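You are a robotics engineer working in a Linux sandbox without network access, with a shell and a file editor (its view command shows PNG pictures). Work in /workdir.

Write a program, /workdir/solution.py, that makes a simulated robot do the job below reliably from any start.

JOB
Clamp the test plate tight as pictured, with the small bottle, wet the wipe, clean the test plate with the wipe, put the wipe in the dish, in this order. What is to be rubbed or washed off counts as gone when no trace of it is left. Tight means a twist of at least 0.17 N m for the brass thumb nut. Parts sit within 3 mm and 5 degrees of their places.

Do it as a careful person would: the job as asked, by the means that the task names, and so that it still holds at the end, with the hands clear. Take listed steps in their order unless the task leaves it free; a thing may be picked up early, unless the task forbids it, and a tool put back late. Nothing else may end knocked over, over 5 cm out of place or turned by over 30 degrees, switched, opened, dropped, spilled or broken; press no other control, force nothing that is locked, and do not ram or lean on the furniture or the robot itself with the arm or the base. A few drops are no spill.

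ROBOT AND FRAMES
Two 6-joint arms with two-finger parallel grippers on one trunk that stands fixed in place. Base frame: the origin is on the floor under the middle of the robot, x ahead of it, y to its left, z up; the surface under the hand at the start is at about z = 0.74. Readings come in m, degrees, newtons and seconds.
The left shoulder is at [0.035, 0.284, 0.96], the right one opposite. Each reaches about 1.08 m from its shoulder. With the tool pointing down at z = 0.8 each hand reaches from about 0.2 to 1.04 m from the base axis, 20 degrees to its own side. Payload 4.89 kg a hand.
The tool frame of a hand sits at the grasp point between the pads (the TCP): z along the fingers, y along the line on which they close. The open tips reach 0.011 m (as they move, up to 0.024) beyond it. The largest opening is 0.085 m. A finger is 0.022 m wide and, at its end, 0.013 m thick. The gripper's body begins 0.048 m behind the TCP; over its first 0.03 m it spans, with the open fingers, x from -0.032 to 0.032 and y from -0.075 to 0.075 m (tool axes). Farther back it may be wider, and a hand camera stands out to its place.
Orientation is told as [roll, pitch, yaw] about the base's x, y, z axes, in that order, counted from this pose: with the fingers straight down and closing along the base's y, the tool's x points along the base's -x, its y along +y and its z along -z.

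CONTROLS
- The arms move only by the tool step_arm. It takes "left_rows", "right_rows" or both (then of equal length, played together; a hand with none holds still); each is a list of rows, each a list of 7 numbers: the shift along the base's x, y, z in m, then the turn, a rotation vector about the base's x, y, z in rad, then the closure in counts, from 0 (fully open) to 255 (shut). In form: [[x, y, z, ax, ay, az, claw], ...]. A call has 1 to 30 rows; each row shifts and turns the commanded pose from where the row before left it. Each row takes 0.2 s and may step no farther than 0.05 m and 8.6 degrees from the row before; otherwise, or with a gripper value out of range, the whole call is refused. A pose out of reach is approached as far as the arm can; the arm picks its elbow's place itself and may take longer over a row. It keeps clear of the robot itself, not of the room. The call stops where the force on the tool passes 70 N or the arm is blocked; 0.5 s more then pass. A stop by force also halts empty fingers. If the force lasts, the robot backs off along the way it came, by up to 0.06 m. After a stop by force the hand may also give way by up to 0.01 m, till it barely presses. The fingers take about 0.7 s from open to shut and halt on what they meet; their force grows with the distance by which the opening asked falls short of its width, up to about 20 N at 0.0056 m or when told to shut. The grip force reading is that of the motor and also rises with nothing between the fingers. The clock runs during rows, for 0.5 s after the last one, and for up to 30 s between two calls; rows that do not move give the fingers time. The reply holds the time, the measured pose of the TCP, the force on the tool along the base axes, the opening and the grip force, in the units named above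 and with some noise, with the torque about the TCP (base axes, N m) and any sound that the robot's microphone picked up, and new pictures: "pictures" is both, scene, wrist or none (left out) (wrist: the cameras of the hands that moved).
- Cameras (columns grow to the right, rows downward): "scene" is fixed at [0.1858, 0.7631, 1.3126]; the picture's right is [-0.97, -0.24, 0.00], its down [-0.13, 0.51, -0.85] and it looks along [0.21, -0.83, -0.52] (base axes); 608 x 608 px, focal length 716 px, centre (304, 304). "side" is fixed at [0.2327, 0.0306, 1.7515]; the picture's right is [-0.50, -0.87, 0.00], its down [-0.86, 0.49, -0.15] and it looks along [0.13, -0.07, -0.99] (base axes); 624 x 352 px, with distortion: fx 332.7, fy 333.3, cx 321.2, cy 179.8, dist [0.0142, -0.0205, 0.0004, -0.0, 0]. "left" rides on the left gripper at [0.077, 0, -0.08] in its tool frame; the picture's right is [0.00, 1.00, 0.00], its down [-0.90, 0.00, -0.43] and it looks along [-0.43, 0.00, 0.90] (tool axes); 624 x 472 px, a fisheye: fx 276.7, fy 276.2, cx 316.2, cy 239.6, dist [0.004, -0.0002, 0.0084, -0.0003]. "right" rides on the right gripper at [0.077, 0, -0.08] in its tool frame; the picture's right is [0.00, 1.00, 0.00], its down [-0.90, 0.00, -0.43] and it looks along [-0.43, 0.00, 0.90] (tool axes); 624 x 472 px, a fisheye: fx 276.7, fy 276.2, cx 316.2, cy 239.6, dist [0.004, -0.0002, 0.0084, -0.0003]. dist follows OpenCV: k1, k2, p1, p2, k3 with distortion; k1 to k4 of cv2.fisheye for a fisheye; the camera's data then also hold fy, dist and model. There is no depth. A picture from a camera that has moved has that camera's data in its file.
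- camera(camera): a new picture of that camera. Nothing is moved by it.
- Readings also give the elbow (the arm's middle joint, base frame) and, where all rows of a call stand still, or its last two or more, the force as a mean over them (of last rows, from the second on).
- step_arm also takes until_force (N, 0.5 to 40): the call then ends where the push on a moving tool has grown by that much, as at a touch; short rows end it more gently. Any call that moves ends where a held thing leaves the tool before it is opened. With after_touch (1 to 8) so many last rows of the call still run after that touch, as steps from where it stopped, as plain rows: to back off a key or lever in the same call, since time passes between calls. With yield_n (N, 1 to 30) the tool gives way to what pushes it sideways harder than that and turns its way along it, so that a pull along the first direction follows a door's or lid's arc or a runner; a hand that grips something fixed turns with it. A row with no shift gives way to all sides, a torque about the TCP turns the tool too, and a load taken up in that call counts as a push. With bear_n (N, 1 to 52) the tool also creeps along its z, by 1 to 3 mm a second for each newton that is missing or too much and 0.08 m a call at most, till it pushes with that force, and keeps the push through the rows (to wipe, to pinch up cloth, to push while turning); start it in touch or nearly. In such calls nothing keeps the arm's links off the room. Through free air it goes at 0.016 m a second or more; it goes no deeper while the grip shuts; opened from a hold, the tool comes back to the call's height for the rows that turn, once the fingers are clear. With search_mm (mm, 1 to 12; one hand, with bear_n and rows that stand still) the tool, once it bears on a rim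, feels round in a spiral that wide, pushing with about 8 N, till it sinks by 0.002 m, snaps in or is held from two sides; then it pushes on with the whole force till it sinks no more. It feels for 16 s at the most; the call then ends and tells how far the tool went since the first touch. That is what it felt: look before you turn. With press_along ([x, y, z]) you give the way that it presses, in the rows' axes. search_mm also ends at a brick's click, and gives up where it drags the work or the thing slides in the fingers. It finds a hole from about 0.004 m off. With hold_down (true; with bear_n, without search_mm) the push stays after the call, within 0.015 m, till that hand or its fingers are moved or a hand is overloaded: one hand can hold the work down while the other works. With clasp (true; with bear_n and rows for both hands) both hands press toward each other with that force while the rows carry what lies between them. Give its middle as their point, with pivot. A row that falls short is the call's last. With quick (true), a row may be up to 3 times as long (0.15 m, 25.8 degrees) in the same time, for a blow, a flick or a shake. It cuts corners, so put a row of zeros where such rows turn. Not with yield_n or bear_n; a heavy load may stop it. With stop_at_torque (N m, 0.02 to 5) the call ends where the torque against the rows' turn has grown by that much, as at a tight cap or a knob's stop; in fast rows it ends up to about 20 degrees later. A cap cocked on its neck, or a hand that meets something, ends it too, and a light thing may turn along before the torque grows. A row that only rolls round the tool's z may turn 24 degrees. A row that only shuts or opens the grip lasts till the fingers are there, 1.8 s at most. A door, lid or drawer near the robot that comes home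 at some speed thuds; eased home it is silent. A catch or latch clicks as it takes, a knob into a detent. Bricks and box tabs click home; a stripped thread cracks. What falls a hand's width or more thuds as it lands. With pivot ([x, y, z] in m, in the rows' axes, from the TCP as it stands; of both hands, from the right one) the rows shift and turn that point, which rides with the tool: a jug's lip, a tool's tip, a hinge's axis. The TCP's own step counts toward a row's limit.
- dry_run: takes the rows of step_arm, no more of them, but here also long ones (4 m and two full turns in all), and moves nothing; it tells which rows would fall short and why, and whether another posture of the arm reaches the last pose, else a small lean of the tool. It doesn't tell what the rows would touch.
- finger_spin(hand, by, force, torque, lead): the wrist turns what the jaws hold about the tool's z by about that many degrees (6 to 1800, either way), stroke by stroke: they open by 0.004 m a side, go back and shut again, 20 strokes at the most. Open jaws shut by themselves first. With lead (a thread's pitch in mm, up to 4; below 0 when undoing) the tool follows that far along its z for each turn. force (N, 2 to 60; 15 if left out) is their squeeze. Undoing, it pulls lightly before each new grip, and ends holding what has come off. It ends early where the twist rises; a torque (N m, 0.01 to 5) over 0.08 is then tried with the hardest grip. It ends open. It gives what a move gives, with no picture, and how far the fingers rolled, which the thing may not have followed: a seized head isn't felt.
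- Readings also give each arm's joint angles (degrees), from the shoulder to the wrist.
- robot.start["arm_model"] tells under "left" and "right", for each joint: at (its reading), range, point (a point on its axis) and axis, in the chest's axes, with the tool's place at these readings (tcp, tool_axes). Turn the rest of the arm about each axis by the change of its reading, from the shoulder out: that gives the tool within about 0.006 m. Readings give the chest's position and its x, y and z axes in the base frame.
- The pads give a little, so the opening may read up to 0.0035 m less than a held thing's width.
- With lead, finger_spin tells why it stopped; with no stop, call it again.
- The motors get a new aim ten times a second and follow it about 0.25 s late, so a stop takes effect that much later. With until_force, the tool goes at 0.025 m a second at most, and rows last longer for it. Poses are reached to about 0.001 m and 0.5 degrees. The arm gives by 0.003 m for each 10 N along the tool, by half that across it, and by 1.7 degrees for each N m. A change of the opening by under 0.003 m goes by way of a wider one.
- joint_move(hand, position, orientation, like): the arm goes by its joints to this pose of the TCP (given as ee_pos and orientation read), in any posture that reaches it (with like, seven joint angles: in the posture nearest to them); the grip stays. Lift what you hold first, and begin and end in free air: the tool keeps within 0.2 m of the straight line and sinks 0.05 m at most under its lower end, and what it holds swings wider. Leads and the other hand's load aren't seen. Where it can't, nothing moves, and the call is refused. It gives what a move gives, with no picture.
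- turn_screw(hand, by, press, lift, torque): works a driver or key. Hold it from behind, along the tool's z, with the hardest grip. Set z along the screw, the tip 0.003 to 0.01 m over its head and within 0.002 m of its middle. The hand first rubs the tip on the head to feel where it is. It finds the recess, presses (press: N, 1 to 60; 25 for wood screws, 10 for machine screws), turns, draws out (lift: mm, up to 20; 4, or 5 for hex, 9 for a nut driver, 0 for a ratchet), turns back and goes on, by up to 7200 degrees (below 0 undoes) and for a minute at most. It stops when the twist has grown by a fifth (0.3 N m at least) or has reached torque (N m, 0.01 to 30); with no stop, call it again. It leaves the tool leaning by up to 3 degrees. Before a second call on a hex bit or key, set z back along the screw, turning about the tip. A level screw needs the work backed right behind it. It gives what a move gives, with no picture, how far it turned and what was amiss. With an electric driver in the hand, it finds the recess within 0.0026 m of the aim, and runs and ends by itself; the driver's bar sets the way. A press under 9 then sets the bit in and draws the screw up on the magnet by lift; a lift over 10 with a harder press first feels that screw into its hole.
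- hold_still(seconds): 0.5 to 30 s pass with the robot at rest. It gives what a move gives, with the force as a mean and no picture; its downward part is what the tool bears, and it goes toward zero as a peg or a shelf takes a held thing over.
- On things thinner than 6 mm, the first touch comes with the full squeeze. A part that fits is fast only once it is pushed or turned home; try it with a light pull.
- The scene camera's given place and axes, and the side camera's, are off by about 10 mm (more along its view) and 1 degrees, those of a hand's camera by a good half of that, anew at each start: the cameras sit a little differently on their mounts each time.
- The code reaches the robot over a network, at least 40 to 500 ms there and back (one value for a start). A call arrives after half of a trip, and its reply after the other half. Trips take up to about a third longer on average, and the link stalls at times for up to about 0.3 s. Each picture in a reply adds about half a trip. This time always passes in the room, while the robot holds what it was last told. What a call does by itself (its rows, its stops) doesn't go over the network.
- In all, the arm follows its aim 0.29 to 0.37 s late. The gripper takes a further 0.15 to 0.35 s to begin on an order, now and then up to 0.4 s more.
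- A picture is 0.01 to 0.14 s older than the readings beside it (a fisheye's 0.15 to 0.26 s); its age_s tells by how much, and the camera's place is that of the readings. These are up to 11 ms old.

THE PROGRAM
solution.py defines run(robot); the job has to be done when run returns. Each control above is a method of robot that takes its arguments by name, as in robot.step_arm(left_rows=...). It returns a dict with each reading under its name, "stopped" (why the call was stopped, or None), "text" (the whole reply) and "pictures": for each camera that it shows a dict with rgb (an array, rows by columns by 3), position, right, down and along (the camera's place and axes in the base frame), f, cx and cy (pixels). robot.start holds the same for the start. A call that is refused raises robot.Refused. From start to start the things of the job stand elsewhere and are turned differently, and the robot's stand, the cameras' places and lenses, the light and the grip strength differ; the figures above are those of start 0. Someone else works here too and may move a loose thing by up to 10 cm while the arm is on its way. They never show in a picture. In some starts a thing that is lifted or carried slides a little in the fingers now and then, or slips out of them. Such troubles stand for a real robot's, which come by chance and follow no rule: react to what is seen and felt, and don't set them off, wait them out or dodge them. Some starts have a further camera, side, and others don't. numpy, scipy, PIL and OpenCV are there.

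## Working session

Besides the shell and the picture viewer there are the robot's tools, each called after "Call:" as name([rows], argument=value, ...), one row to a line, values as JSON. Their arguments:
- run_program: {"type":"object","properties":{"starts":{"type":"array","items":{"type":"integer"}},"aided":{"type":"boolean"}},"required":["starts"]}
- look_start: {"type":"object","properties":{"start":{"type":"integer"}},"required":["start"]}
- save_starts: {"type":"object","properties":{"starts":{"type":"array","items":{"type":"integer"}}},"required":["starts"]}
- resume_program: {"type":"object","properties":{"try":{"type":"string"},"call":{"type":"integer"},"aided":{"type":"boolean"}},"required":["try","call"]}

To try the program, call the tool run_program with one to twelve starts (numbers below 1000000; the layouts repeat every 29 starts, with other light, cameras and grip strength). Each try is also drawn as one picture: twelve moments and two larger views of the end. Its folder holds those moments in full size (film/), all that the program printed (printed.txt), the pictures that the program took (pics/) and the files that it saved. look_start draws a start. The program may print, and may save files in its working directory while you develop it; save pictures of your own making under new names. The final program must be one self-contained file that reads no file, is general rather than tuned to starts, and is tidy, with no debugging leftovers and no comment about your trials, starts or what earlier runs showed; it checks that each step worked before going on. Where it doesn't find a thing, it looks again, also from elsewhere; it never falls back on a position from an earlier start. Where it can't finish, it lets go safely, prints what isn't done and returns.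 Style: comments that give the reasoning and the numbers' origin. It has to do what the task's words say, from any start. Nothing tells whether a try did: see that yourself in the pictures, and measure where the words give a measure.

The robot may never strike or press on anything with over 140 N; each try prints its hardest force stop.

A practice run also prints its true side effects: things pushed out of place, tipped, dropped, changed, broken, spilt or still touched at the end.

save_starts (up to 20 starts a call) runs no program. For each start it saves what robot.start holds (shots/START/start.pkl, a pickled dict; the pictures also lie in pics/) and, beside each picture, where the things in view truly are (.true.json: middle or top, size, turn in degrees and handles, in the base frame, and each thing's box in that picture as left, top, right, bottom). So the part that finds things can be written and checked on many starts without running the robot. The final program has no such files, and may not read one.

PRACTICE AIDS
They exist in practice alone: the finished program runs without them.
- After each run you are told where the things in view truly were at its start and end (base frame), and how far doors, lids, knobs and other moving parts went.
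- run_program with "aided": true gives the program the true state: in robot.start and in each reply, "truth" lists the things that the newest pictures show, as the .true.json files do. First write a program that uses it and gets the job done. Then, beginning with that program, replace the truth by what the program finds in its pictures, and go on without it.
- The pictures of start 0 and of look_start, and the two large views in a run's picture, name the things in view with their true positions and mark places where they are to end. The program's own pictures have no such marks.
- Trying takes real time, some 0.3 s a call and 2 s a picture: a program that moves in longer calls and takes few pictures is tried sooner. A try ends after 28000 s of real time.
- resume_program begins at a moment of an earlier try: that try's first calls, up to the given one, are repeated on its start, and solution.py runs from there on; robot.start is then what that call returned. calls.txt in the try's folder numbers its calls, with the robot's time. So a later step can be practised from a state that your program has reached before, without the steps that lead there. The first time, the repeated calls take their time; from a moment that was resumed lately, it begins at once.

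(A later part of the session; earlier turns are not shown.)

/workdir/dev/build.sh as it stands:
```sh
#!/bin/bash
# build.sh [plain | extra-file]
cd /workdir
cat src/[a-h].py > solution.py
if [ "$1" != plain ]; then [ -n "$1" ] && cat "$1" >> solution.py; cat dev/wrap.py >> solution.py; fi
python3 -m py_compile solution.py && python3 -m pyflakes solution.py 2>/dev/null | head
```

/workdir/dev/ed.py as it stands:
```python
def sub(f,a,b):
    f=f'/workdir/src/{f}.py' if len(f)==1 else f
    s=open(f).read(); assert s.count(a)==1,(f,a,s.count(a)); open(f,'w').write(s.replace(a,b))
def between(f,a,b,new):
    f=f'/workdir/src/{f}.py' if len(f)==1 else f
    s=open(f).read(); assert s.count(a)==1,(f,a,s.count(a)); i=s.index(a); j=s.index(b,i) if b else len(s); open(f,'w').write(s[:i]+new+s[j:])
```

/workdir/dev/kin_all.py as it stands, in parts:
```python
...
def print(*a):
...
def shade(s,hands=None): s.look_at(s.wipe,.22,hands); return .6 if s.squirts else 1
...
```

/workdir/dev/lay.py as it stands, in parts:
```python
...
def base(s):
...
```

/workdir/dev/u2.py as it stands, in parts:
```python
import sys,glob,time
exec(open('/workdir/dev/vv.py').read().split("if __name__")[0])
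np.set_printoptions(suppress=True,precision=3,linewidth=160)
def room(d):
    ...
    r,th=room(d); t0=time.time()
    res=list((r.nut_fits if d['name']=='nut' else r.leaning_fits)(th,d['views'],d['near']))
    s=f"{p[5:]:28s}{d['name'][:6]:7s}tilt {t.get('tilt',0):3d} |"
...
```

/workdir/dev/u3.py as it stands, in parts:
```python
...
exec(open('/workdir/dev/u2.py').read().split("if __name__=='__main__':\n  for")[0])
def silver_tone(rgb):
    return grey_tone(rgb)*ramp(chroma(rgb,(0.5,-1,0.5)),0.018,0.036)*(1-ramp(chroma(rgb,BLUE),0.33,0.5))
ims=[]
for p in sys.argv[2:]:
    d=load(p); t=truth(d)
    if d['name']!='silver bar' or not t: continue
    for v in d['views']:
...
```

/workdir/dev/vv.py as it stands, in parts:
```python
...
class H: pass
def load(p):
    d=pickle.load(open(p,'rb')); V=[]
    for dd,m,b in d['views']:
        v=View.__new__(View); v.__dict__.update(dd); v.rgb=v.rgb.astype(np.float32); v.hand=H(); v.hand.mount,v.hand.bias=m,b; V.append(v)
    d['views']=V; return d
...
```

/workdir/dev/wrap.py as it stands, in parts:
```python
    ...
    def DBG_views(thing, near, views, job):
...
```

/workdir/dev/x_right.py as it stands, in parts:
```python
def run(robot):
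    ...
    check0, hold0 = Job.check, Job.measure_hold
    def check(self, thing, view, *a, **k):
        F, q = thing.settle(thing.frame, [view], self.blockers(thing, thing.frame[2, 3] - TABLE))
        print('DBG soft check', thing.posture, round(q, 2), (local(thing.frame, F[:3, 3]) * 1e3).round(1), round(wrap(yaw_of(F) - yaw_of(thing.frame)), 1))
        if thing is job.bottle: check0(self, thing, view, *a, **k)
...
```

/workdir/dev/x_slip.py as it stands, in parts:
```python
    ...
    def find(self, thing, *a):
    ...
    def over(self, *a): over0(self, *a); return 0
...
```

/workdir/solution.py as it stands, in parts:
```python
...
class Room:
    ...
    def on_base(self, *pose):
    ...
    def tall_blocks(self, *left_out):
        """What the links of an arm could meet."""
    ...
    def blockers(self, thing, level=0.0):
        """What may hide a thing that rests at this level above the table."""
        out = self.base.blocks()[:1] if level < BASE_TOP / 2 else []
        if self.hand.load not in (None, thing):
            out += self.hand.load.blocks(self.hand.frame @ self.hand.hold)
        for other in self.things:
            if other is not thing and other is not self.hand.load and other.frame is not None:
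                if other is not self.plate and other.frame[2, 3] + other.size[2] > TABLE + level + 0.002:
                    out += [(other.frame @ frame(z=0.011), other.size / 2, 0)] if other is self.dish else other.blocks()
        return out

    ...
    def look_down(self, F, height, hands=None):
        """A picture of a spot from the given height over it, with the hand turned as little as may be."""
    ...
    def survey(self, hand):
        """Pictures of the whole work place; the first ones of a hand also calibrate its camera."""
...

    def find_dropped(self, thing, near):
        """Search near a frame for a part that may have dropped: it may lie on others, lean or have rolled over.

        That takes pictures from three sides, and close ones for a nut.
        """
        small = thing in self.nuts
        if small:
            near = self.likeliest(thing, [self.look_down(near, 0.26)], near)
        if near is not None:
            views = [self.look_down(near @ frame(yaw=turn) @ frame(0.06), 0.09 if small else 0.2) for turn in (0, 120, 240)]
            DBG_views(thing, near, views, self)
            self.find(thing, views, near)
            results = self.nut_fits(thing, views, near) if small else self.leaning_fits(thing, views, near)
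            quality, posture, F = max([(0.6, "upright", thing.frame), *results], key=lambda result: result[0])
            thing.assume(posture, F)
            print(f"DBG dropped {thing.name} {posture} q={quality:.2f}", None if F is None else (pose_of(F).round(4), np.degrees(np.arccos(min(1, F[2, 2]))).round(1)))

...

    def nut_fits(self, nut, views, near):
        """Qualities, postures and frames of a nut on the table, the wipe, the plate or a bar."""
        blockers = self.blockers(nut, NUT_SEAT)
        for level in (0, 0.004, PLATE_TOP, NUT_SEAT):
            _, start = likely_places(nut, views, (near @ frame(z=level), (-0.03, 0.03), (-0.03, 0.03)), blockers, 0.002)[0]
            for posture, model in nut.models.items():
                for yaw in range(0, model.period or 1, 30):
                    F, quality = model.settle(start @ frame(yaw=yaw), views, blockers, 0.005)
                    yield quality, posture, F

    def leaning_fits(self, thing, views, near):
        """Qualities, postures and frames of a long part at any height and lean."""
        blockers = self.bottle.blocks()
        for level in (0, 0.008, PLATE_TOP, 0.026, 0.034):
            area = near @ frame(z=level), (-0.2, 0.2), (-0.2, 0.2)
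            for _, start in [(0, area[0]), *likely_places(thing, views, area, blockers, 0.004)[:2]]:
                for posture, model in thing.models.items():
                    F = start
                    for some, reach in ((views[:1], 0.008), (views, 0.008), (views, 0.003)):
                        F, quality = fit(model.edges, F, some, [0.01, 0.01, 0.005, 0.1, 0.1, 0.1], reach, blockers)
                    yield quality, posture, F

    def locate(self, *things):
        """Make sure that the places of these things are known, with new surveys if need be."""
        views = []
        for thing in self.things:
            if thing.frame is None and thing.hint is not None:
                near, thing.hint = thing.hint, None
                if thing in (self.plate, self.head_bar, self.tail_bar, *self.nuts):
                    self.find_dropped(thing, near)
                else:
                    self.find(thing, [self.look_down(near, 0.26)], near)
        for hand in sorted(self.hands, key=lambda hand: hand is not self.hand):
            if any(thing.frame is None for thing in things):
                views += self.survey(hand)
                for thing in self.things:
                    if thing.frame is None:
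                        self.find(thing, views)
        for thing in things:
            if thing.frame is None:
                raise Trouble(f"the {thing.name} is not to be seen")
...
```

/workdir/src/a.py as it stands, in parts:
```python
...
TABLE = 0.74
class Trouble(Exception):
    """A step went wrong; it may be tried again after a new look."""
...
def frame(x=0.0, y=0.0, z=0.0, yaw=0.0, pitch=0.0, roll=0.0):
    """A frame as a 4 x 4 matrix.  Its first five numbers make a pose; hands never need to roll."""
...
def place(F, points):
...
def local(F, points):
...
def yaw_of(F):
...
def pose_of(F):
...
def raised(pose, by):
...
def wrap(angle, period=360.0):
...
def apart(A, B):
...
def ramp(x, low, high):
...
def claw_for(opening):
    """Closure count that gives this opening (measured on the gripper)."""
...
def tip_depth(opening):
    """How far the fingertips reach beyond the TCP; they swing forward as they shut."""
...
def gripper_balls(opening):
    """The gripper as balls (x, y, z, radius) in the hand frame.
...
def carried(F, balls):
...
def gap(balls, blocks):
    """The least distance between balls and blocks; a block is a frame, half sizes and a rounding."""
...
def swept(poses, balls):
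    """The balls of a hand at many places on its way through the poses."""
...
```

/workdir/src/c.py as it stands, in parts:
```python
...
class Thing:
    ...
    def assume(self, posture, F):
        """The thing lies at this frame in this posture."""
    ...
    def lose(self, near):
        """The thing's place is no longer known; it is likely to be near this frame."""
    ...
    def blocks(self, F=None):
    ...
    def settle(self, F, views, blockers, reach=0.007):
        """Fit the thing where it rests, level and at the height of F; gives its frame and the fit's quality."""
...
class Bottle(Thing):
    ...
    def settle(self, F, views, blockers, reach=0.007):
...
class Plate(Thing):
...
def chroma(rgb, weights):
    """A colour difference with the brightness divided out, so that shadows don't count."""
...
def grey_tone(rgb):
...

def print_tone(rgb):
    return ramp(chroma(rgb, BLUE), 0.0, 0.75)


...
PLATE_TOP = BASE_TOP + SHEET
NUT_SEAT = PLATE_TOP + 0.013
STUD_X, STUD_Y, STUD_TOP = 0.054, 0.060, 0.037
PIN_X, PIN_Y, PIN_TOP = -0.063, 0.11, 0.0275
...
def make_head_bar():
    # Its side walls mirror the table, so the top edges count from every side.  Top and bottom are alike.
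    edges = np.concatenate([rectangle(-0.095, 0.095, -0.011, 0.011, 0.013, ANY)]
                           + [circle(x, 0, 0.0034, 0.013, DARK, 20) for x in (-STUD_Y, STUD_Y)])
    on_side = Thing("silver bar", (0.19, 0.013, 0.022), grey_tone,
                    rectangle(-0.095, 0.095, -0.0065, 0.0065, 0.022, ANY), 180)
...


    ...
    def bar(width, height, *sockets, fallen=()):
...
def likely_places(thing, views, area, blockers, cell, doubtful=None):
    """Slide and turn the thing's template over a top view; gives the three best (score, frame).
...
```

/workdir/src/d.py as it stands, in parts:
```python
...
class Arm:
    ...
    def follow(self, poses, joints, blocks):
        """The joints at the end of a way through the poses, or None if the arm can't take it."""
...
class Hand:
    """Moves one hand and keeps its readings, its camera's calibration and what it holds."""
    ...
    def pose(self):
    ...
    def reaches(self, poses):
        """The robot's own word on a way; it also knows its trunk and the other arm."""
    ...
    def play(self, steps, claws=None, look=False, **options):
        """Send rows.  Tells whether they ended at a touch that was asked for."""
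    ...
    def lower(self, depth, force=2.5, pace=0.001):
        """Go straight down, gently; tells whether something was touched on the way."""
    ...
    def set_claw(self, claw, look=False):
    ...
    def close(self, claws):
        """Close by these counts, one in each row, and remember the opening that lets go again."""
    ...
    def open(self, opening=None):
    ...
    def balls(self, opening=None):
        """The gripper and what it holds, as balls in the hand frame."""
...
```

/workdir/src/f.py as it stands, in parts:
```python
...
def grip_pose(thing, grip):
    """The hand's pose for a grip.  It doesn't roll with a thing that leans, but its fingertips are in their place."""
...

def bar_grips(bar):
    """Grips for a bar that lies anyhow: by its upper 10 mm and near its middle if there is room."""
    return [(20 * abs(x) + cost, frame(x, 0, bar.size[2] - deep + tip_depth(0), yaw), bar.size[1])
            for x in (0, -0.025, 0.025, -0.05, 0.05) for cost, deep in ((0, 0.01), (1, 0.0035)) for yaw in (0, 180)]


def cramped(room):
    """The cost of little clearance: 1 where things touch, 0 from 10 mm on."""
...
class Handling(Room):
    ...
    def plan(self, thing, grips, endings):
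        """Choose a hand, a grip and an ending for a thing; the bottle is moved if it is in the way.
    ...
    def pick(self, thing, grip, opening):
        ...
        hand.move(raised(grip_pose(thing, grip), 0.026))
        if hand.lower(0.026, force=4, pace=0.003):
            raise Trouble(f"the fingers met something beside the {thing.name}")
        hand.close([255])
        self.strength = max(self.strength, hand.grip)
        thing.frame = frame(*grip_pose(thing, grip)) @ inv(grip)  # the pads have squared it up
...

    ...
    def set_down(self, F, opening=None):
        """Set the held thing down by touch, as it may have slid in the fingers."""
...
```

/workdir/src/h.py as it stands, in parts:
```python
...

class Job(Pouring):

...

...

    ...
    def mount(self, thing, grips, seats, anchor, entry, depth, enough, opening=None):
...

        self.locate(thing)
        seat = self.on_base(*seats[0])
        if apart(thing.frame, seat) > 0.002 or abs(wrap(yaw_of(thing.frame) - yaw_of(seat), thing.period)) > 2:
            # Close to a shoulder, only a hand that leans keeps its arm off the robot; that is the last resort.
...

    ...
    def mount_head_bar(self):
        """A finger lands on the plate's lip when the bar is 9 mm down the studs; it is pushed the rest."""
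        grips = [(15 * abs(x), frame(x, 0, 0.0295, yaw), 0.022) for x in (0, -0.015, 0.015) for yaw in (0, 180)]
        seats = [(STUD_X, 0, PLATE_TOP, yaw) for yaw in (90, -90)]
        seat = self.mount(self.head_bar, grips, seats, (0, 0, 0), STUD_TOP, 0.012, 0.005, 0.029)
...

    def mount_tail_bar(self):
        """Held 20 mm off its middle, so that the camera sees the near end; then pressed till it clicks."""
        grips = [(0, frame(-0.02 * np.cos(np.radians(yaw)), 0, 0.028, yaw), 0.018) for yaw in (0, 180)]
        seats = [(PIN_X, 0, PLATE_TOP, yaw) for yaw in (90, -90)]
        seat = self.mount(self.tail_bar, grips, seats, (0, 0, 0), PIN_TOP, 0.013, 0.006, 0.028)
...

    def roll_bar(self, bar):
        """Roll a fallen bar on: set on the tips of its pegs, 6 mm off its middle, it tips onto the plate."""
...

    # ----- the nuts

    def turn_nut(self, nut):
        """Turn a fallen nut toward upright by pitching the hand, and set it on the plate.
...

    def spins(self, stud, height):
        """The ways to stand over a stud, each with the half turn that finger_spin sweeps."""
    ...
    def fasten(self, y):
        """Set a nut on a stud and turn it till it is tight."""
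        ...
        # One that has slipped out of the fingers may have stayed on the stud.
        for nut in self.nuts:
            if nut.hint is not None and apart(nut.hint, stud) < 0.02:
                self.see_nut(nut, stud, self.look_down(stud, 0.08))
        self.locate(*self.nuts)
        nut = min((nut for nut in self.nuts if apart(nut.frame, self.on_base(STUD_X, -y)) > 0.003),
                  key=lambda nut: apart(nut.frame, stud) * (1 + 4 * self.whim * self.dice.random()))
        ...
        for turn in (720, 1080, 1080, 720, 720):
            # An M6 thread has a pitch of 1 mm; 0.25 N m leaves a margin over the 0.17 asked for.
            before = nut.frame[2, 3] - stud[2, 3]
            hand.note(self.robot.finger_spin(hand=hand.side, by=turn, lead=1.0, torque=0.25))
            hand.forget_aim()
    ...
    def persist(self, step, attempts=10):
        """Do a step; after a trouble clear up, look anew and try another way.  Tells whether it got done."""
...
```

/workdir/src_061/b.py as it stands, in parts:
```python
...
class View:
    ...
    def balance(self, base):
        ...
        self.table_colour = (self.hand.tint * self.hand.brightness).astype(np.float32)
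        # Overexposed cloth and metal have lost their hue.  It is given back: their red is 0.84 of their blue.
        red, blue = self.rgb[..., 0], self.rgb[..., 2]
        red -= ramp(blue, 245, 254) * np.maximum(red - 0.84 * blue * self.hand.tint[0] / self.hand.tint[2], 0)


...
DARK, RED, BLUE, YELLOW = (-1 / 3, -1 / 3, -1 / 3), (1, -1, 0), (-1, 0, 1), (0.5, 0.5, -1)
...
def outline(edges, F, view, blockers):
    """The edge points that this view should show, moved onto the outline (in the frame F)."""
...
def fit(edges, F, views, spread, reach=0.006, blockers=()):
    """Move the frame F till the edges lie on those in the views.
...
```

```bash
cd /workdir; grep -h "hold red bar\|hold silver" runs/05[0-7]*/dbg.txt runs/060*/dbg.txt | grep -v FAILED | awk '{print $6,$(NF-2)}' | sort | uniq -c | awk '{printf "%s:%s x%s; ",$2,$3,$1}'; echo; cat > /tmp/e.py <<'E'
exec(open('/workdir/dev/ed.py').read())
sub('b','''        # Overexposed cloth and metal have lost their hue.  It is given back: their red is 0.84 of their blue.
        red, blue = self.rgb[..., 0], self.rgb[..., 2]
        red -= ramp(blue, 245, 254) * np.maximum(red - 0.84 * blue * self.hand.tint[0] / self.hand.tint[2], 0)
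''','''        # Overexposed cloth and metal have lost their hue.  It is given back, as it is seen in the shade.
        blue, hue = self.rgb[..., 2:], self.hand.tint / self.hand.tint[2] * (0.84, 0.88, 1)
        self.rgb -= ramp(blue, 245, 254) * np.maximum(self.rgb - blue * hue, 0)
''')
sub('c','''def print_tone(rgb):''','''def silver_tone(rgb):
    # Green falls short of the mean of red and blue by 0.045 on the silver bar and by 0.018 on the plate.
    return grey_tone(rgb) * ramp(chroma(rgb, (0.5, -1, 0.5)), 0.018, 0.036) * (1 - ramp(chroma(rgb, BLUE), 0.33, 0.5))


def print_tone(rgb):''')
sub('c','(0.19, 0.013, 0.022), grey_tone,','(0.19, 0.013, 0.022), silver_tone,')
sub('e','''        if self.hand.load not in (None, thing):
''','''        if thing in self.nuts:
            out += self.plate.blocks()[1:]
        if self.hand.load not in (None, thing):
''')
between('e','    def find_dropped(self','    def check(self','''    def nut_fits(self, nut, views, near):
        """Merits, postures and frames of a nut on the table, the wipe, the plate or a bar, or leaning on one."""
        for level in (0, 0.004, PLATE_TOP, NUT_SEAT):
            area, blockers = (near @ frame(z=level), (-0.03, 0.03), (-0.03, 0.03)), self.blockers(nut, level)
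            _, start = likely_places(nut, views, area, blockers, 0.002)[0]
            for posture, model in nut.models.items():
                F, quality = max((model.settle(start @ frame(yaw=yaw), views, blockers, 0.005)
                                  for yaw in range(0, model.period or 1, 30)), key=lambda found: found[1])
                yield quality, posture, F
                # More freedom lets a wrong posture fit too, so it counts for less.
                F, quality = fit(model.edges, F, views, [0.005] * 3 + [0.3, 0.3, 0.2 * bool(model.period)], 0.004, blockers)
                yield 0.8 * quality, posture, F

    def long_fits(self, thing, views, near):
        """Merits, postures and frames of the plate or a bar at any height and lean."""
        blockers = self.bottle.blocks()
        for level in (0, 0.008, PLATE_TOP, 0.026, 0.034):
            area = near @ frame(z=level), (-0.2, 0.2), (-0.2, 0.2)
            places = likely_places(thing.models.get("on its side", thing), views, area, blockers, 0.004)
            for start, (posture, model) in itertools.product([area[0], places[0][1], places[1][1]], thing.models.items()):
                F, quality = fit(model.edges, start, views[:1], [0.01, 0.01, 0.005, 0.1, 0.1, 0.1], 0.008, blockers)
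                for reach in (0.008, 0.003):
                    F, quality = fit(model.edges, F, views, [0.01, 0.01, 0.005, 0.1, 0.1, 0.1], reach, blockers)
                    if quality < 0.3:
                        break
                # With a false roll, a bar on its side and a flat one have much the same outline.  A bar
                # on its back has the edges of an upright one and the sockets besides.
                roll = abs(F[2, 1]) * (thing is not self.plate)
                yield (quality - 0.5 * roll) * (1.2 if posture == "on its back" else 1), posture, F

    def examine(self, part, near):
        """Measure a part near a frame from three sides.  If it has dropped, it may lean or have rolled over."""
        height, fits = (0.09, self.nut_fits) if part in self.nuts else (0.2, self.long_fits)
        near = frame(*near[:2, 3], TABLE, yaw_of(near))
        views = [self.look_down(near @ frame(yaw=turn) @ frame(0.06), height) for turn in (0, 120, 240)]
        DBG_views(part, near, views, self)
        if part is self.plate:
            self.find(part, views, near)
        merit, posture, F = max([(0.58, "upright", part.frame), *fits(part, views, near)], key=lambda found: found[0])
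        part.assume(posture, F)
        print(f"DBG examine {part.name} {posture} q={merit:.2f}", None if F is None else (pose_of(F).round(4), np.degrees(np.arccos(min(1, F[2, 2]))).round(1)))

    def find_again(self, thing, views, near=None):
        """Search the views for a thing.  What can roll over is examined wherever its colour shows."""
        if len(thing.models) == 1:
            return self.find(thing, views, near)
        area = self.on_base(0, 0, 0.008), (-0.18, 0.38), (-0.42, 0.45)
        others = [block for nut in self.nuts for block in nut.blocks()]
        for score, F in likely_places(thing.models.get("on its side", thing), views, area, others, 0.003):
            print(f"DBG place {thing.name} {score:.2f} {pose_of(F).round(3)}")
            if score > 0.12 and thing.frame is None:
                self.examine(thing, F)

    def locate(self, *things):
        """Make sure that the places of these things are known, with new surveys if need be."""
        views = []
        for thing in self.things:
            if thing.frame is None and thing.hint is not None:
                near, thing.hint = thing.hint, None
                if thing in (self.plate, self.head_bar, self.tail_bar):
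                    self.examine(thing, near)
                else:
                    self.find_again(thing, [self.look_down(near, 0.26)], near)
        for hand in sorted(self.hands, key=lambda hand: hand is not self.hand):
            if any(thing.frame is None for thing in things):
                views += self.survey(hand)
                for thing in self.things:
                    if thing.frame is None:
                        self.find_again(thing, views)
        for thing in things:
            if thing.frame is None:
                raise Trouble(f"the {thing.name} is not to be seen")

''')
sub('f','''        if hand.lower(0.026, force=4, pace=0.003):
            raise Trouble(f"the fingers met something beside the {thing.name}")
        hand.close([255])
''','''        if hand.lower(0.026, force=4, pace=0.003) and hand.pose[2] > grip_pose(thing, grip)[2] + 0.0015:
            raise Trouble(f"the fingers met something beside the {thing.name}")
        hand.close([255])
        if thing in (self.head_bar, self.tail_bar) and abs(hand.opening - thing.size[1]) > 0.0018:
            thing.lose(thing.frame)
            raise Trouble(f"the {thing.name} doesn't lie as it seemed")
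''')
sub('h','''        self.locate(thing)
        seat = self.on_base(*seats[0])
''','''        self.set_right(thing)
        seat = self.on_base(*seats[0])
''')
between('h','    def roll_bar(self','    def spins(self','''    # ----- the nuts

''')
sub('h','''        self.locate(*self.nuts)
        nut = min(''','''        for nut in self.nuts:
            self.set_right(nut)
        nut = min(''')
sub('h','class Job(Pouring):','class Job(Pouring, Righting):')
sub('f','''def bar_grips(bar):
    """Grips for a bar that lies anyhow: by its upper 10 mm and near its middle if there is room."""
    return [(20 * abs(x) + cost, frame(x, 0, bar.size[2] - deep + tip_depth(0), yaw), bar.size[1])
            for x in (0, -0.025, 0.025, -0.05, 0.05) for cost, deep in ((0, 0.01), (1, 0.0035)) for yaw in (0, 180)]


''','')
open('/workdir/src/f.py','a').write('''

# ---------------------------------------------------------------- parts that have rolled over

def bar_grips(bar):
    """Grips for a bar that lies anyhow: by its upper 10 mm and near its middle, if there is room."""
    return [(20 * abs(x) + cost, frame(x, 0, bar.size[2] - deep + tip_depth(0), yaw), bar.size[1])
            for x in (0, -0.025, 0.025, -0.05, 0.05) for cost, deep in ((0, 0.01), (1, 0.0035)) for yaw in (0, 180)]


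class Righting(Handling):
    """Bringing a bar or a nut that has slipped out of the fingers back upright, a quarter turn at a time."""

    def set_right(self, part):
        for _ in range(5):
            self.locate(part)
            if part.posture == "upright":
                return
            self.turn_nut(part) if part in self.nuts else self.roll_bar(part)
        raise Trouble(f"the {part.name} doesn't come upright")

    def roll_bar(self, bar):
        """Set a bar on the tips of its studs or pins, 6 mm off its middle; let go, it tips onto the plate."""
        x, top = (STUD_X, STUD_TOP) if bar is self.head_bar else (PIN_X, PIN_TOP)
        # Never end for end, or it would be rolled back again.
        yaw = np.copysign(90, wrap(yaw_of(bar.frame) - yaw_of(self.base.frame)))
        rest = self.on_base(x - np.copysign(0.006, x), 0, top, yaw)
        grip, opening, _, _ = self.plan(bar, bar_grips(bar), lambda grip: [(0, [pose_of(rest @ grip)], None)])
        self.pick(bar, grip, opening)
        self.set_down(rest, 0.07)
        bar.lose(rest)

    def turn_nut(self, nut):
        """Turn a nut by pitching the hand, and set it on the plate.

        Let go within 25 degrees of standing on its rim, or 39 of standing upright, it falls into that posture.
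        """
        on_rim, around = nut.posture == "on its rim", self.blocks(nut)
        middle, grips = frame(z=0.0122 if on_rim else 0.0051), []
        for yaw, pitch in itertools.product(range(0, 360, 90 if on_rim else 45), (-35, -10, 0, 30, 45)):
            # The disc's middle must be 2 mm inside the pads while their lower corner stays 1 mm over the ground.
            deep = (middle[2, 3] - 0.001 - 0.011 * abs(np.sin(np.radians(pitch)))) / np.cos(np.radians(pitch))
            if deep > 0.002:
                grip = middle @ frame(yaw=yaw, pitch=pitch) @ frame(z=tip_depth(0) - min(deep, 0.004))
                grips.append((0, grip, 0.018 if on_rim and yaw % 180 else 0.025))

        def endings(grip):
            # The collar has to go down.  Where there is no room to turn the nut, it is only fetched.
            yaw, pitch = pose_of(grip)[3:]
            way = np.round(np.cos(np.radians(yaw))) if on_rim else 1
            turns = [(0, 78 * way)] + on_rim * [(0.5, 62 * way)] if way else []
            for (cost, turn), y, heading in itertools.product(turns + [(3, 0)], (0.075, -0.075), range(0, 360, 45)):
                F = self.on_base(-0.01, y, PLATE_TOP + 0.0125, heading, turn) @ frame(yaw=-yaw) @ inv(middle)
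                put = pose_of(F @ grip)
                if -36 < pitch + turn < 80 and gap(carried(frame(*raised(put, 0.006)), gripper_balls(0.037)), around) > 0.002:
                    yield cost + abs(wrap(heading + yaw_of(self.base.frame) - yaw_of(nut.frame @ grip))) / 720, [put], F

        grip, opening, _, F = self.plan(nut, grips, endings)
        self.pick(nut, grip, opening)
        self.set_down(F)
        nut.lose(F)
''')
sub('h','''        grips = [(15 * abs(x), frame(x, 0, 0.0295, yaw), 0.022) for x in (0, -0.015, 0.015) for yaw in (0, 180)]
''','''        grips = [(15 * abs(x), frame(x, 0, 0.0295, yaw), 0.022) for x in (0, -0.015, 0.015, -0.035, 0.035) for yaw in (0, 180)]
''')
sub('h','''        grips = [(0, frame(-0.02 * np.cos(np.radians(yaw)), 0, 0.028, yaw), 0.018) for yaw in (0, 180)]
''','''        grips = [(40 * abs(x + 0.02), frame(yaw=yaw) @ frame(x, 0, 0.028), 0.018) for x in (-0.02, -0.05, 0.02) for yaw in (0, 180)]
''')
E
python3 /tmp/e.py; dev/build.sh plain; sed -i 's/r.leaning_fits/r.long_fits/' dev/u2.py; python3 - <<'E'
s=open('/workdir/dev/vv.py').read()
s=s.replace("v.hand=H();","blue=v.rgb[...,2:]; v.rgb-=ramp(blue,245,254)*np.maximum(v.rgb-blue*v.table_colour/v.table_colour[2]*(0.84,0.88,1),0); v.hand=H();")
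open('/workdir/dev/vv.py','w').write(s)
E
grep -v "views_5[4-9]" /tmp/l > /tmp/l2; split -n l/2 /tmp/l2 /tmp/l_; (OMP_NUM_THREADS=1 python3 dev/u2.py $(cat /tmp/l_aa) > /tmp/o1 2>&1 &  OMP_NUM_THREADS=1 python3 dev/u2.py $(cat /tmp/l_ab) > /tmp/o2 2>&1; wait); cat /tmp/o1 /tmp/o2 | cut -c1-150
```

```text
red:0.0004 x1; red:0.0176 x5; red:0.0178 x11; red:0.0179 x28; red:0.018 x28; red:0.0181 x31; red:0.0182 x8; red:0.0183 x12; red:0.0185 x2; silver:0.0218 x15; silver:0.0219 x17; silver:0.022 x20; silver:0.0221 x23; silver:0.0222 x39; silver:0.0223 x2; 
059_start1/views_155.pkl    red ba tilt   0 | ight 0.80 (-0,-0,0) t2 | side 0.77 (-0,0,1) t6 | back 0.44 (-0,-0,0) t2 | 25s
059_start1/views_94.pkl     silver tilt  90 | ight 0.19 (-16,-19,-0) t13 | side 0.95 (1,1,-1) t4 | 16s
059_start13/views_108.pkl   silver tilt  10 | ight 0.93 (-0,0,-1) t8 | side 0.52 (-4,-4,-3) t5 | 18s
059_start13/views_127.pkl   red ba tilt   0 | ight 0.97 (-0,0,0) t1 | side 0.74 (-0,1,1) t6 | back 0.44 (-0,0,0) t1 | 24s
059_start13/views_91.pkl    silver tilt   9 | ight 0.95 (-0,0,-1) t8 | side 0.53 (-4,-4,-3) t5 | 17s
059_start14/views_142.pkl   red ba tilt   0 | ight 0.95 (-1,0,0) t4 | side 0.78 (-0,-0,-1) t6 | back 0.41 (-1,0,0) t4 | 22s
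059_start14/views_98.pkl    silver tilt   0 | ight 0.98 (-0,-0,-0) t1 | side 0.52 (-5,3,-5) t5 | 18s
059_start19/views_136.pkl   red ba tilt  80 | ight 0.80 (0,-0,1) t4 | side 0.91 (1,-0,0) t9 | back 0.37 (1,-1,-2) t2 | 24s
059_start19/views_168.pkl   red ba tilt  90 | ight 0.54 (1,1,2) t14 | side 0.96 (1,0,0) t3 | back 0.31 (1,1,2) t14 | 23s
059_start19/views_94.pkl    silver tilt   5 | ight 0.91 (0,-0,-0) t6 | side 0.38 (-8,-38,-0) t5 | 17s
059_start2/views_101.pkl    silver tilt  90 | ight 0.18 (160,-255,1) t8 | side 0.94 (0,1,-1) t4 | 13s
059_start2/views_119.pkl    silver tilt  90 | ight -0.01 (-4,-1,29) t38 | side 0.98 (0,0,-2) t0 | 16s
059_start2/views_137.pkl    red ba tilt   0 | ight 0.96 (1,0,-1) t2 | side 0.91 (1,0,-1) t8 | back 0.43 (1,0,-1) t2 | 23s
059_start2/views_92.pkl     silver tilt  90 | ight 0.16 (-13,-40,16) t4 | side 0.96 (-1,-0,-2) t3 | 12s
059_start27/views_143.pkl   red ba tilt   0 | ight 0.95 (-0,-1,0) t4 | side 0.92 (0,-1,-0) t7 | back 0.42 (-0,-1,0) t4 | 16s
059_start6/views_132.pkl    silver tilt  90 | ight 0.28 (438,-260,11) t3 | side 0.39 (433,-261,16) t4 | 10s
059_start6/views_151.pkl    red ba tilt   0 | ight 0.91 (-0,-0,1) t2 | side 0.73 (-0,0,2) t3 | back 0.44 (-0,-0,1) t2 | 22s
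059_start6/views_167.pkl    red ba tilt   0 | ight 0.79 (1,-0,2) t5 | side 0.36 (-0,-5,5) t4 | back 0.41 (1,-0,2) t4 | 20s
059_start6/views_91.pkl     silver tilt  90 | ight 0.15 (-7,-5,11) t27 | side 0.92 (1,0,-1) t8 | 15s
059_start8/views_139.pkl    red ba tilt   0 | ight 0.85 (0,1,0) t2 | side 0.60 (0,1,-2) t7 | back 0.44 (0,1,0) t2 | 20s
059_start8/views_92.pkl     silver tilt   5 | ight 0.95 (0,-0,-1) t6 | side 0.72 (-8,-221,10) t2 | 17s
060_start104/views_163.pkl  red ba tilt  90 | ight 0.68 (0,0,1) t12 | side 0.95 (1,0,-0) t3 | back 0.33 (0,0,1) t12 | 22s
060_start88/views_83.pkl    silver tilt   0 | ight 0.98 (-0,0,-1) t2 | side 0.54 (-4,-1,-6) t2 | 18s
060_start93/views_146.pkl   red ba tilt   0 | ight 0.89 (-0,-0,0) t4 | side 0.70 (-1,-0,-1) t6 | back 0.35 (-0,-0,0) t4 | 19s
061_start35/views_101.pkl   red ba tilt  90 | ight 0.64 (-0,-1,-0) t3 | side 0.79 (0,-1,0) t4 | back 0.43 (-0,-1,-0) t3 | 25s
061_start35/views_122.pkl   silver tilt   5 | ight 0.96 (-0,-0,-1) t4 | side 0.54 (-0,-5,-6) t1 | 14s
061_start35/views_142.pkl   silver tilt   5 | ight 0.96 (-0,-0,-1) t4 | side 0.54 (-0,-5,-6) t1 | 12s
061_start35/views_162.pkl   silver tilt   6 | ight 0.96 (0,0,-1) t4 | side 0.53 (-0,-5,-6) t2 | 11s
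061_start35/views_182.pkl   silver tilt   6 | ight 0.96 (-0,0,-0) t4 | side 0.51 (-1,5,-5) t4 | 15s
061_start35/views_202.pkl   silver tilt   6 | ight 0.95 (-0,-0,-1) t4 | side 0.51 (-1,4,-5) t5 | 15s
061_start35/views_81.pkl    red ba tilt 180 | ight 0.83 (-0,-0,0) t1 | side 0.60 (-0,1,-2) t7 | back 1.04 (-0,-0,0) t1 | 16s
061_start88/views_102.pkl   red ba tilt 180 | ight 0.82 (-0,0,0) t2 | side 0.62 (1,0,5) t8 | back 1.02 (-0,0,0) t1 | 21s
061_start88/views_122.pkl   red ba tilt   0 | ight 0.83 (-0,-0,1) t0 | side 0.61 (1,-0,5) t8 | back 0.42 (-0,0,1) t1 | 21s
061_start88/views_142.pkl   red ba tilt 180 | ight 0.83 (-1,0,0) t0 | side 0.58 (-1,1,-1) t10 | back 1.03 (-1,0,0) t1 | 21s
061_start88/views_159.pkl   red ba tilt  90 | ight 0.66 (-0,1,0) t0 | side 0.87 (-0,-0,0) t0 | back 0.44 (-0,1,0) t0 | 18s
061_start88/views_177.pkl   silver tilt 180 | ight 0.99 (-1,0,-0) t1 | side 0.48 (-6,2,-5) t9 | 21s
062_start35/views_110.pkl   red ba tilt  90 | ight 0.76 (1,1,-2) t11 | side 0.78 (-0,0,0) t6 | back 0.30 (1,1,-2) t11 | 22s
062_start35/views_129.pkl   red ba tilt   0 | ight 0.85 (1,1,0) t1 | side 0.67 (1,-0,2) t2 | back 0.45 (1,1,0) t1 | 20s
062_start35/views_148.pkl   red ba tilt  90 | ight 0.71 (1,1,-1) t10 | side 0.78 (-1,0,0) t5 | back 0.35 (1,1,-1) t10 | 19s
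062_start35/views_180.pkl   silver tilt  90 | ight 0.29 (17,-3,4) t5 | side 0.91 (1,0,-2) t8 | 19s
062_start35/views_199.pkl   silver tilt 180 | ight 0.98 (-0,-0,-0) t1 | side 0.58 (17,3,-5) t0 | 14s
062_start35/views_218.pkl   silver tilt   0 | ight 0.99 (-0,-0,0) t0 | side 0.37 (-5,4,-4) t2 | 14s
062_start35/views_237.pkl   silver tilt  90 | ight 0.36 (17,4,-1) t10 | side 0.94 (1,-1,-2) t5 | 13s
062_start35/views_72.pkl    red ba tilt  90 | ight 0.64 (0,-2,-1) t11 | side 0.84 (-0,-1,0) t0 | back 0.31 (0,-2,-1) t11 | 19s
062_start35/views_91.pkl    red ba tilt 180 | ight 0.82 (0,0,1) t1 | side 0.70 (-0,-0,2) t6 | back 0.99 (-0,0,1) t4 | 19s
062_start38/views_115.pkl   red ba tilt  90 | ight 0.63 (1,0,-2) t9 | side 0.69 (0,0,0) t0 | back 0.37 (1,0,-2) t9 | 19s
062_start38/views_134.pkl   red ba tilt   0 | ight 0.81 (-0,0,1) t2 | side 0.64 (-0,-1,5) t10 | back 0.43 (-0,0,1) t2 | 19s
062_start38/views_153.pkl   red ba tilt  90 | ight 0.64 (-2,0,1) t4 | side 0.69 (0,0,0) t0 | back 0.42 (-2,0,1) t4 | 17s
062_start38/views_185.pkl   silver tilt  90 | ight 0.35 (17,-2,3) t1 | side 0.92 (0,0,-1) t4 | 17s
062_start38/views_204.pkl   silver tilt 180 | ight 0.96 (-1,-0,-0) t3 | side 0.56 (4,0,-5) t0 | 18s
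062_start38/views_223.pkl   silver tilt   0 | ight 0.98 (-0,0,0) t1 | side 0.54 (-17,-4,-4) t3 | 15s
062_start38/views_242.pkl   silver tilt  90 | ight 0.27 (17,-4,5) t2 | side 0.97 (-0,-0,-0) t1 | 16s
062_start38/views_274.pkl   nut    tilt  90 | ight 0.41 (4,-0,-2) t42 |  rim 0.86 (2,-0,0) t0 y179 | head 0.34 (4,-0,2) t3 | 5s
062_start38/views_295.pkl   nut    tilt   0 | ight 0.94 (0,0,0) t0 |  rim 0.59 (0,-3,5) t0 y-90 | head 0.62 (1,-0,5) t7 | 3s
062_start38/views_77.pkl    red ba tilt  90 | ight 0.66 (-2,-0,1) t1 | side 0.82 (-0,-0,1) t1 | back 0.34 (-0,-1,0) t11 | 21s
062_start38/views_96.pkl    red ba tilt 180 | ight 0.82 (-0,-1,1) t2 | side 0.72 (0,-1,2) t3 | back 1.02 (-0,-1,1) t2 | 21s
```

```bash
cd /workdir; grep "DBG spin\|DBG nut q\|Trouble" runs/060_start91/dbg.txt | cut -c1-190; echo; grep -h "DBG spin" runs/057*/dbg.txt runs/060*/dbg.txt | sed 's/.*DBG spin //; s/[-0-9.]* [0-9]* \[.*//' | sort | uniq -c
```

```text
[119 p36 321s] DBG spin None 720.0 5 [  0.456    0.0103   0.8039 179.7991   0.1   ] 0.0
[120 p37 328s] DBG nut q=0.97 [-0.02  0.07  4.87]
[122 p37 396s] DBG spin None 1080.0 7 [   0.4558    0.0098    0.7989 -179.7042   -0.3   ] 0.1
[123 p38 402s] DBG nut q=0.93 [-0.09  0.02  1.77]
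[125 p38 482s] DBG spin None 722.0 9 [ 0.4559  0.0099  0.8004 56.8998  0.1   ] 0.1
[126 p39 485s] DBG nut q=0.90 [-0.07  0.11  0.34]
[128 p39 565s] DBG spin the twist at the wrist rose to the torque asked for 454.0 10 [ 0.4558  0.0098  0.8025 80.1995 -0.3   ] 0.2
[129 p40 569s] DBG nut q=0.90 [-0.11  0.08  0.25]
[145 p44 651s] DBG spin None 720.0 5 [   0.4561   -0.1094    0.8075 -120.2958   -0.4   ] 0.1
[146 p45 657s] DBG nut q=0.97 [ 0.22 -0.16  5.45]
[148 p45 725s] DBG spin None 1080.0 7 [   0.4562   -0.1103    0.7998 -120.0073   -0.6   ] 0.0
[149 p46 731s] DBG nut q=0.97 [-0.03 -0.03  2.62]
[151 p46 802s] DBG spin None 970.0 8 [  0.4559  -0.1102   0.801  170.4003   0.2   ] 0.0
[153 p47 812s] DBG nut q=0.97 [ 0.19 -0.17  0.54]
[155 p47 880s] DBG spin None 548.0 8 [ 0.4562 -0.1098  0.8028 51.6998  0.1   ] 0.0
[156 p48 882s] DBG nut q=0.97 [-0.02 -0.06  0.48]
[158 p48 943s] DBG spin None 720.0 6 [   0.456    -0.1104    0.8028 -118.2951    0.7   ] 0.1
[159 p49 949s] DBG nut q=0.97 [ 0.15 -0.12  0.71]
[160 p49 951s] Trouble: the nut doesn't run down
[163 p50 955s] DBG nut q=0.97 [ 0.12 -0.19  0.91]
[165 p50 1018s] DBG spin None 720.0 8 [   0.4564   -0.1095    0.8019 -135.2026    0.5   ] 0.0
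[166 p51 1025s] DBG nut q=0.97 [-0.03 -0.1   0.58]
[168 p51 1088s] DBG spin None 960.0 6 [  0.4553  -0.1098   0.8018 166.7995  -0.3   ] 0.1
[170 p52 1097s] DBG nut q=0.97 [-0.03 -0.05  0.7 ]
[172 p52 1169s] DBG spin the twist at the wrist rose to the torque asked for 871.0 7 [   0.4561   -0.1095    0.8028 -105.599     0.3   ] 0.0
[173 p53 1174s] DBG nut q=0.97 [-0.01 -0.14  0.48]

     98 None 
      1 the grip shut on nothing 
     46 the twist at the wrist rose to the torque asked for 
```

```bash
cd /workdir; cat > /tmp/e.py <<'E'
exec(open('/workdir/dev/ed.py').read())
sub('h','''            # An M6 thread has a pitch of 1 mm; 0.25 N m leaves a margin over the 0.17 asked for.
''','''            # An M6 thread has a pitch of 1 mm.  0.22 N m leaves a margin over the 0.17 asked for,
            # and even a weak grip gives that much before the pads slide on the knurl.
''')
sub('h','by=turn, lead=1.0, torque=0.25))','by=turn, lead=1.0, force=25, torque=0.22))')
E
python3 /tmp/e.py; cat > dev/x_slip2.py <<'E'


def run(robot):
    job = Job(robot)
    rng = np.random.default_rng(int(robot.start['left_ee_pos'][0] * 1e4) + int(robot.start['pictures']['left']['rgb'].sum()) % 1000)
    dropped, move0, examine0, spin0, over0 = [], Hand.move, Job.examine, robot.finger_spin, Job.over_nut
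    NAMES = {'plate': 'test plate', 'silver bar': 'head clamp bar', 'red bar': 'tail clamp bar', 'nut': 'brass thumb nut'}
    import sys
    def move(hand, *poses, **k):
        thing = hand.load
        if thing and thing.name != 'plate' and job.strength >= 24 and thing not in dropped and sys._getframe(2).f_code.co_name == 'thread' and len(poses) > 2:
            dropped.append(thing)
            pace = k.get('pace', 0.045)
            steps = hand.steps(poses, pace, min(8, 250 * pace)); n = int(rng.integers(1, len(steps) + 1))
            claw = claw_for(hand.opening + 0.005)
            try:
                if thing.name == 'nut':
                    hand.play(steps[:n])
                    for pitch in rng.permutation([-35, 45, 55, 65]):
                        pose = hand.pose + [0, 0, 0.004, 0, pitch]
                        if gap(swept([hand.pose, pose], hand.balls()), job.blocks(thing) + job.tall_blocks()[:1]) > 0.003 and hand.arm.follow([hand.pose, pose], hand.joints, job.tall_blocks()) is not None and hand.reaches([pose]):
                            move0(hand, pose); break
                else:
                    hand.play(steps[:n + 2], ([255] * n + [claw] * 2)[:len(steps[:n + 2])])
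            except Trouble: pass
            try: hand.set_claw(claw)
            except Trouble: pass
            if hand.load: thing.lose(hand.frame @ hand.hold); hand.load = None
            raise Trouble(f'LET GO {thing.name} at row {n}/{len(steps)}')
        return move0(hand, *poses, **k)
    def examine(self, thing, near):
        examine0(self, thing, near)
        T = [t for t in SPY.truth if t['name'] == NAMES[thing.name]]
        if T:
            t = min(T, key=lambda t: np.hypot(*(np.array(t['centre'][:2]) - near[:2, 3])))
            err = None if thing.frame is None else ((place(thing.frame, [0, 0, thing.size[2] / 2]) - t['centre']) * 1e3).round()
            print('DBG truth', thing.name, thing.posture, 'tilt', t.get('tilt'), local(job.base.frame, t['centre']).round(3), 'err', err)
    def spin(**k):
        if job.strength < 24: return spin0(**k)
        o = spin0(**{**k, 'by': 400}); o['stopped'] = o['stopped'] or 'torque asked'; return o
    def over(self, *a):
        h = over0(self, *a); return h if job.strength < 24 else 0
    def upset():
        nut = max(job.nuts, key=lambda nut: apart(nut.frame, job.on_base(STUD_X, STUD_Y)))
        dropped.append(nut)
        for _ in range(2):
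            job.locate(nut)
            if nut.posture == 'upright': nut.assume('on its head', nut.frame @ frame(z=0.004))
            elif nut.posture == 'on its rim': nut.assume('on its rim', nut.frame @ frame(yaw=180))
            else: return
            job.check = job.measure_hold = lambda *a, **k: None
            try: job.turn_nut(nut)
            finally: del job.check, job.measure_hold
    Hand.move, Job.examine, robot.finger_spin, Job.over_nut = move, examine, spin, over
    for name, step in {"find": job.get_acquainted, "plate": job.mount_plate, "silver": job.mount_head_bar, "left": lambda: job.fasten(STUD_Y),
                       "upset": upset, "right": lambda: job.fasten(-STUD_Y), "red": job.mount_tail_bar}.items():
        if name == 'upset' and (job.strength < 24 or rng.random() < 0.5): continue
        if SPY.t > 1100: print('TIME UP'); break
        if not job.persist(step, 1 if name == 'upset' else 4):
            print('FAILED', name)
            job.persist(job.recover, 1)
            if name in ('plate', 'silver'): break
    job.persist(job.park, 1)
E
dev/build.sh dev/x_slip2.py
```

```text
(no output)
```

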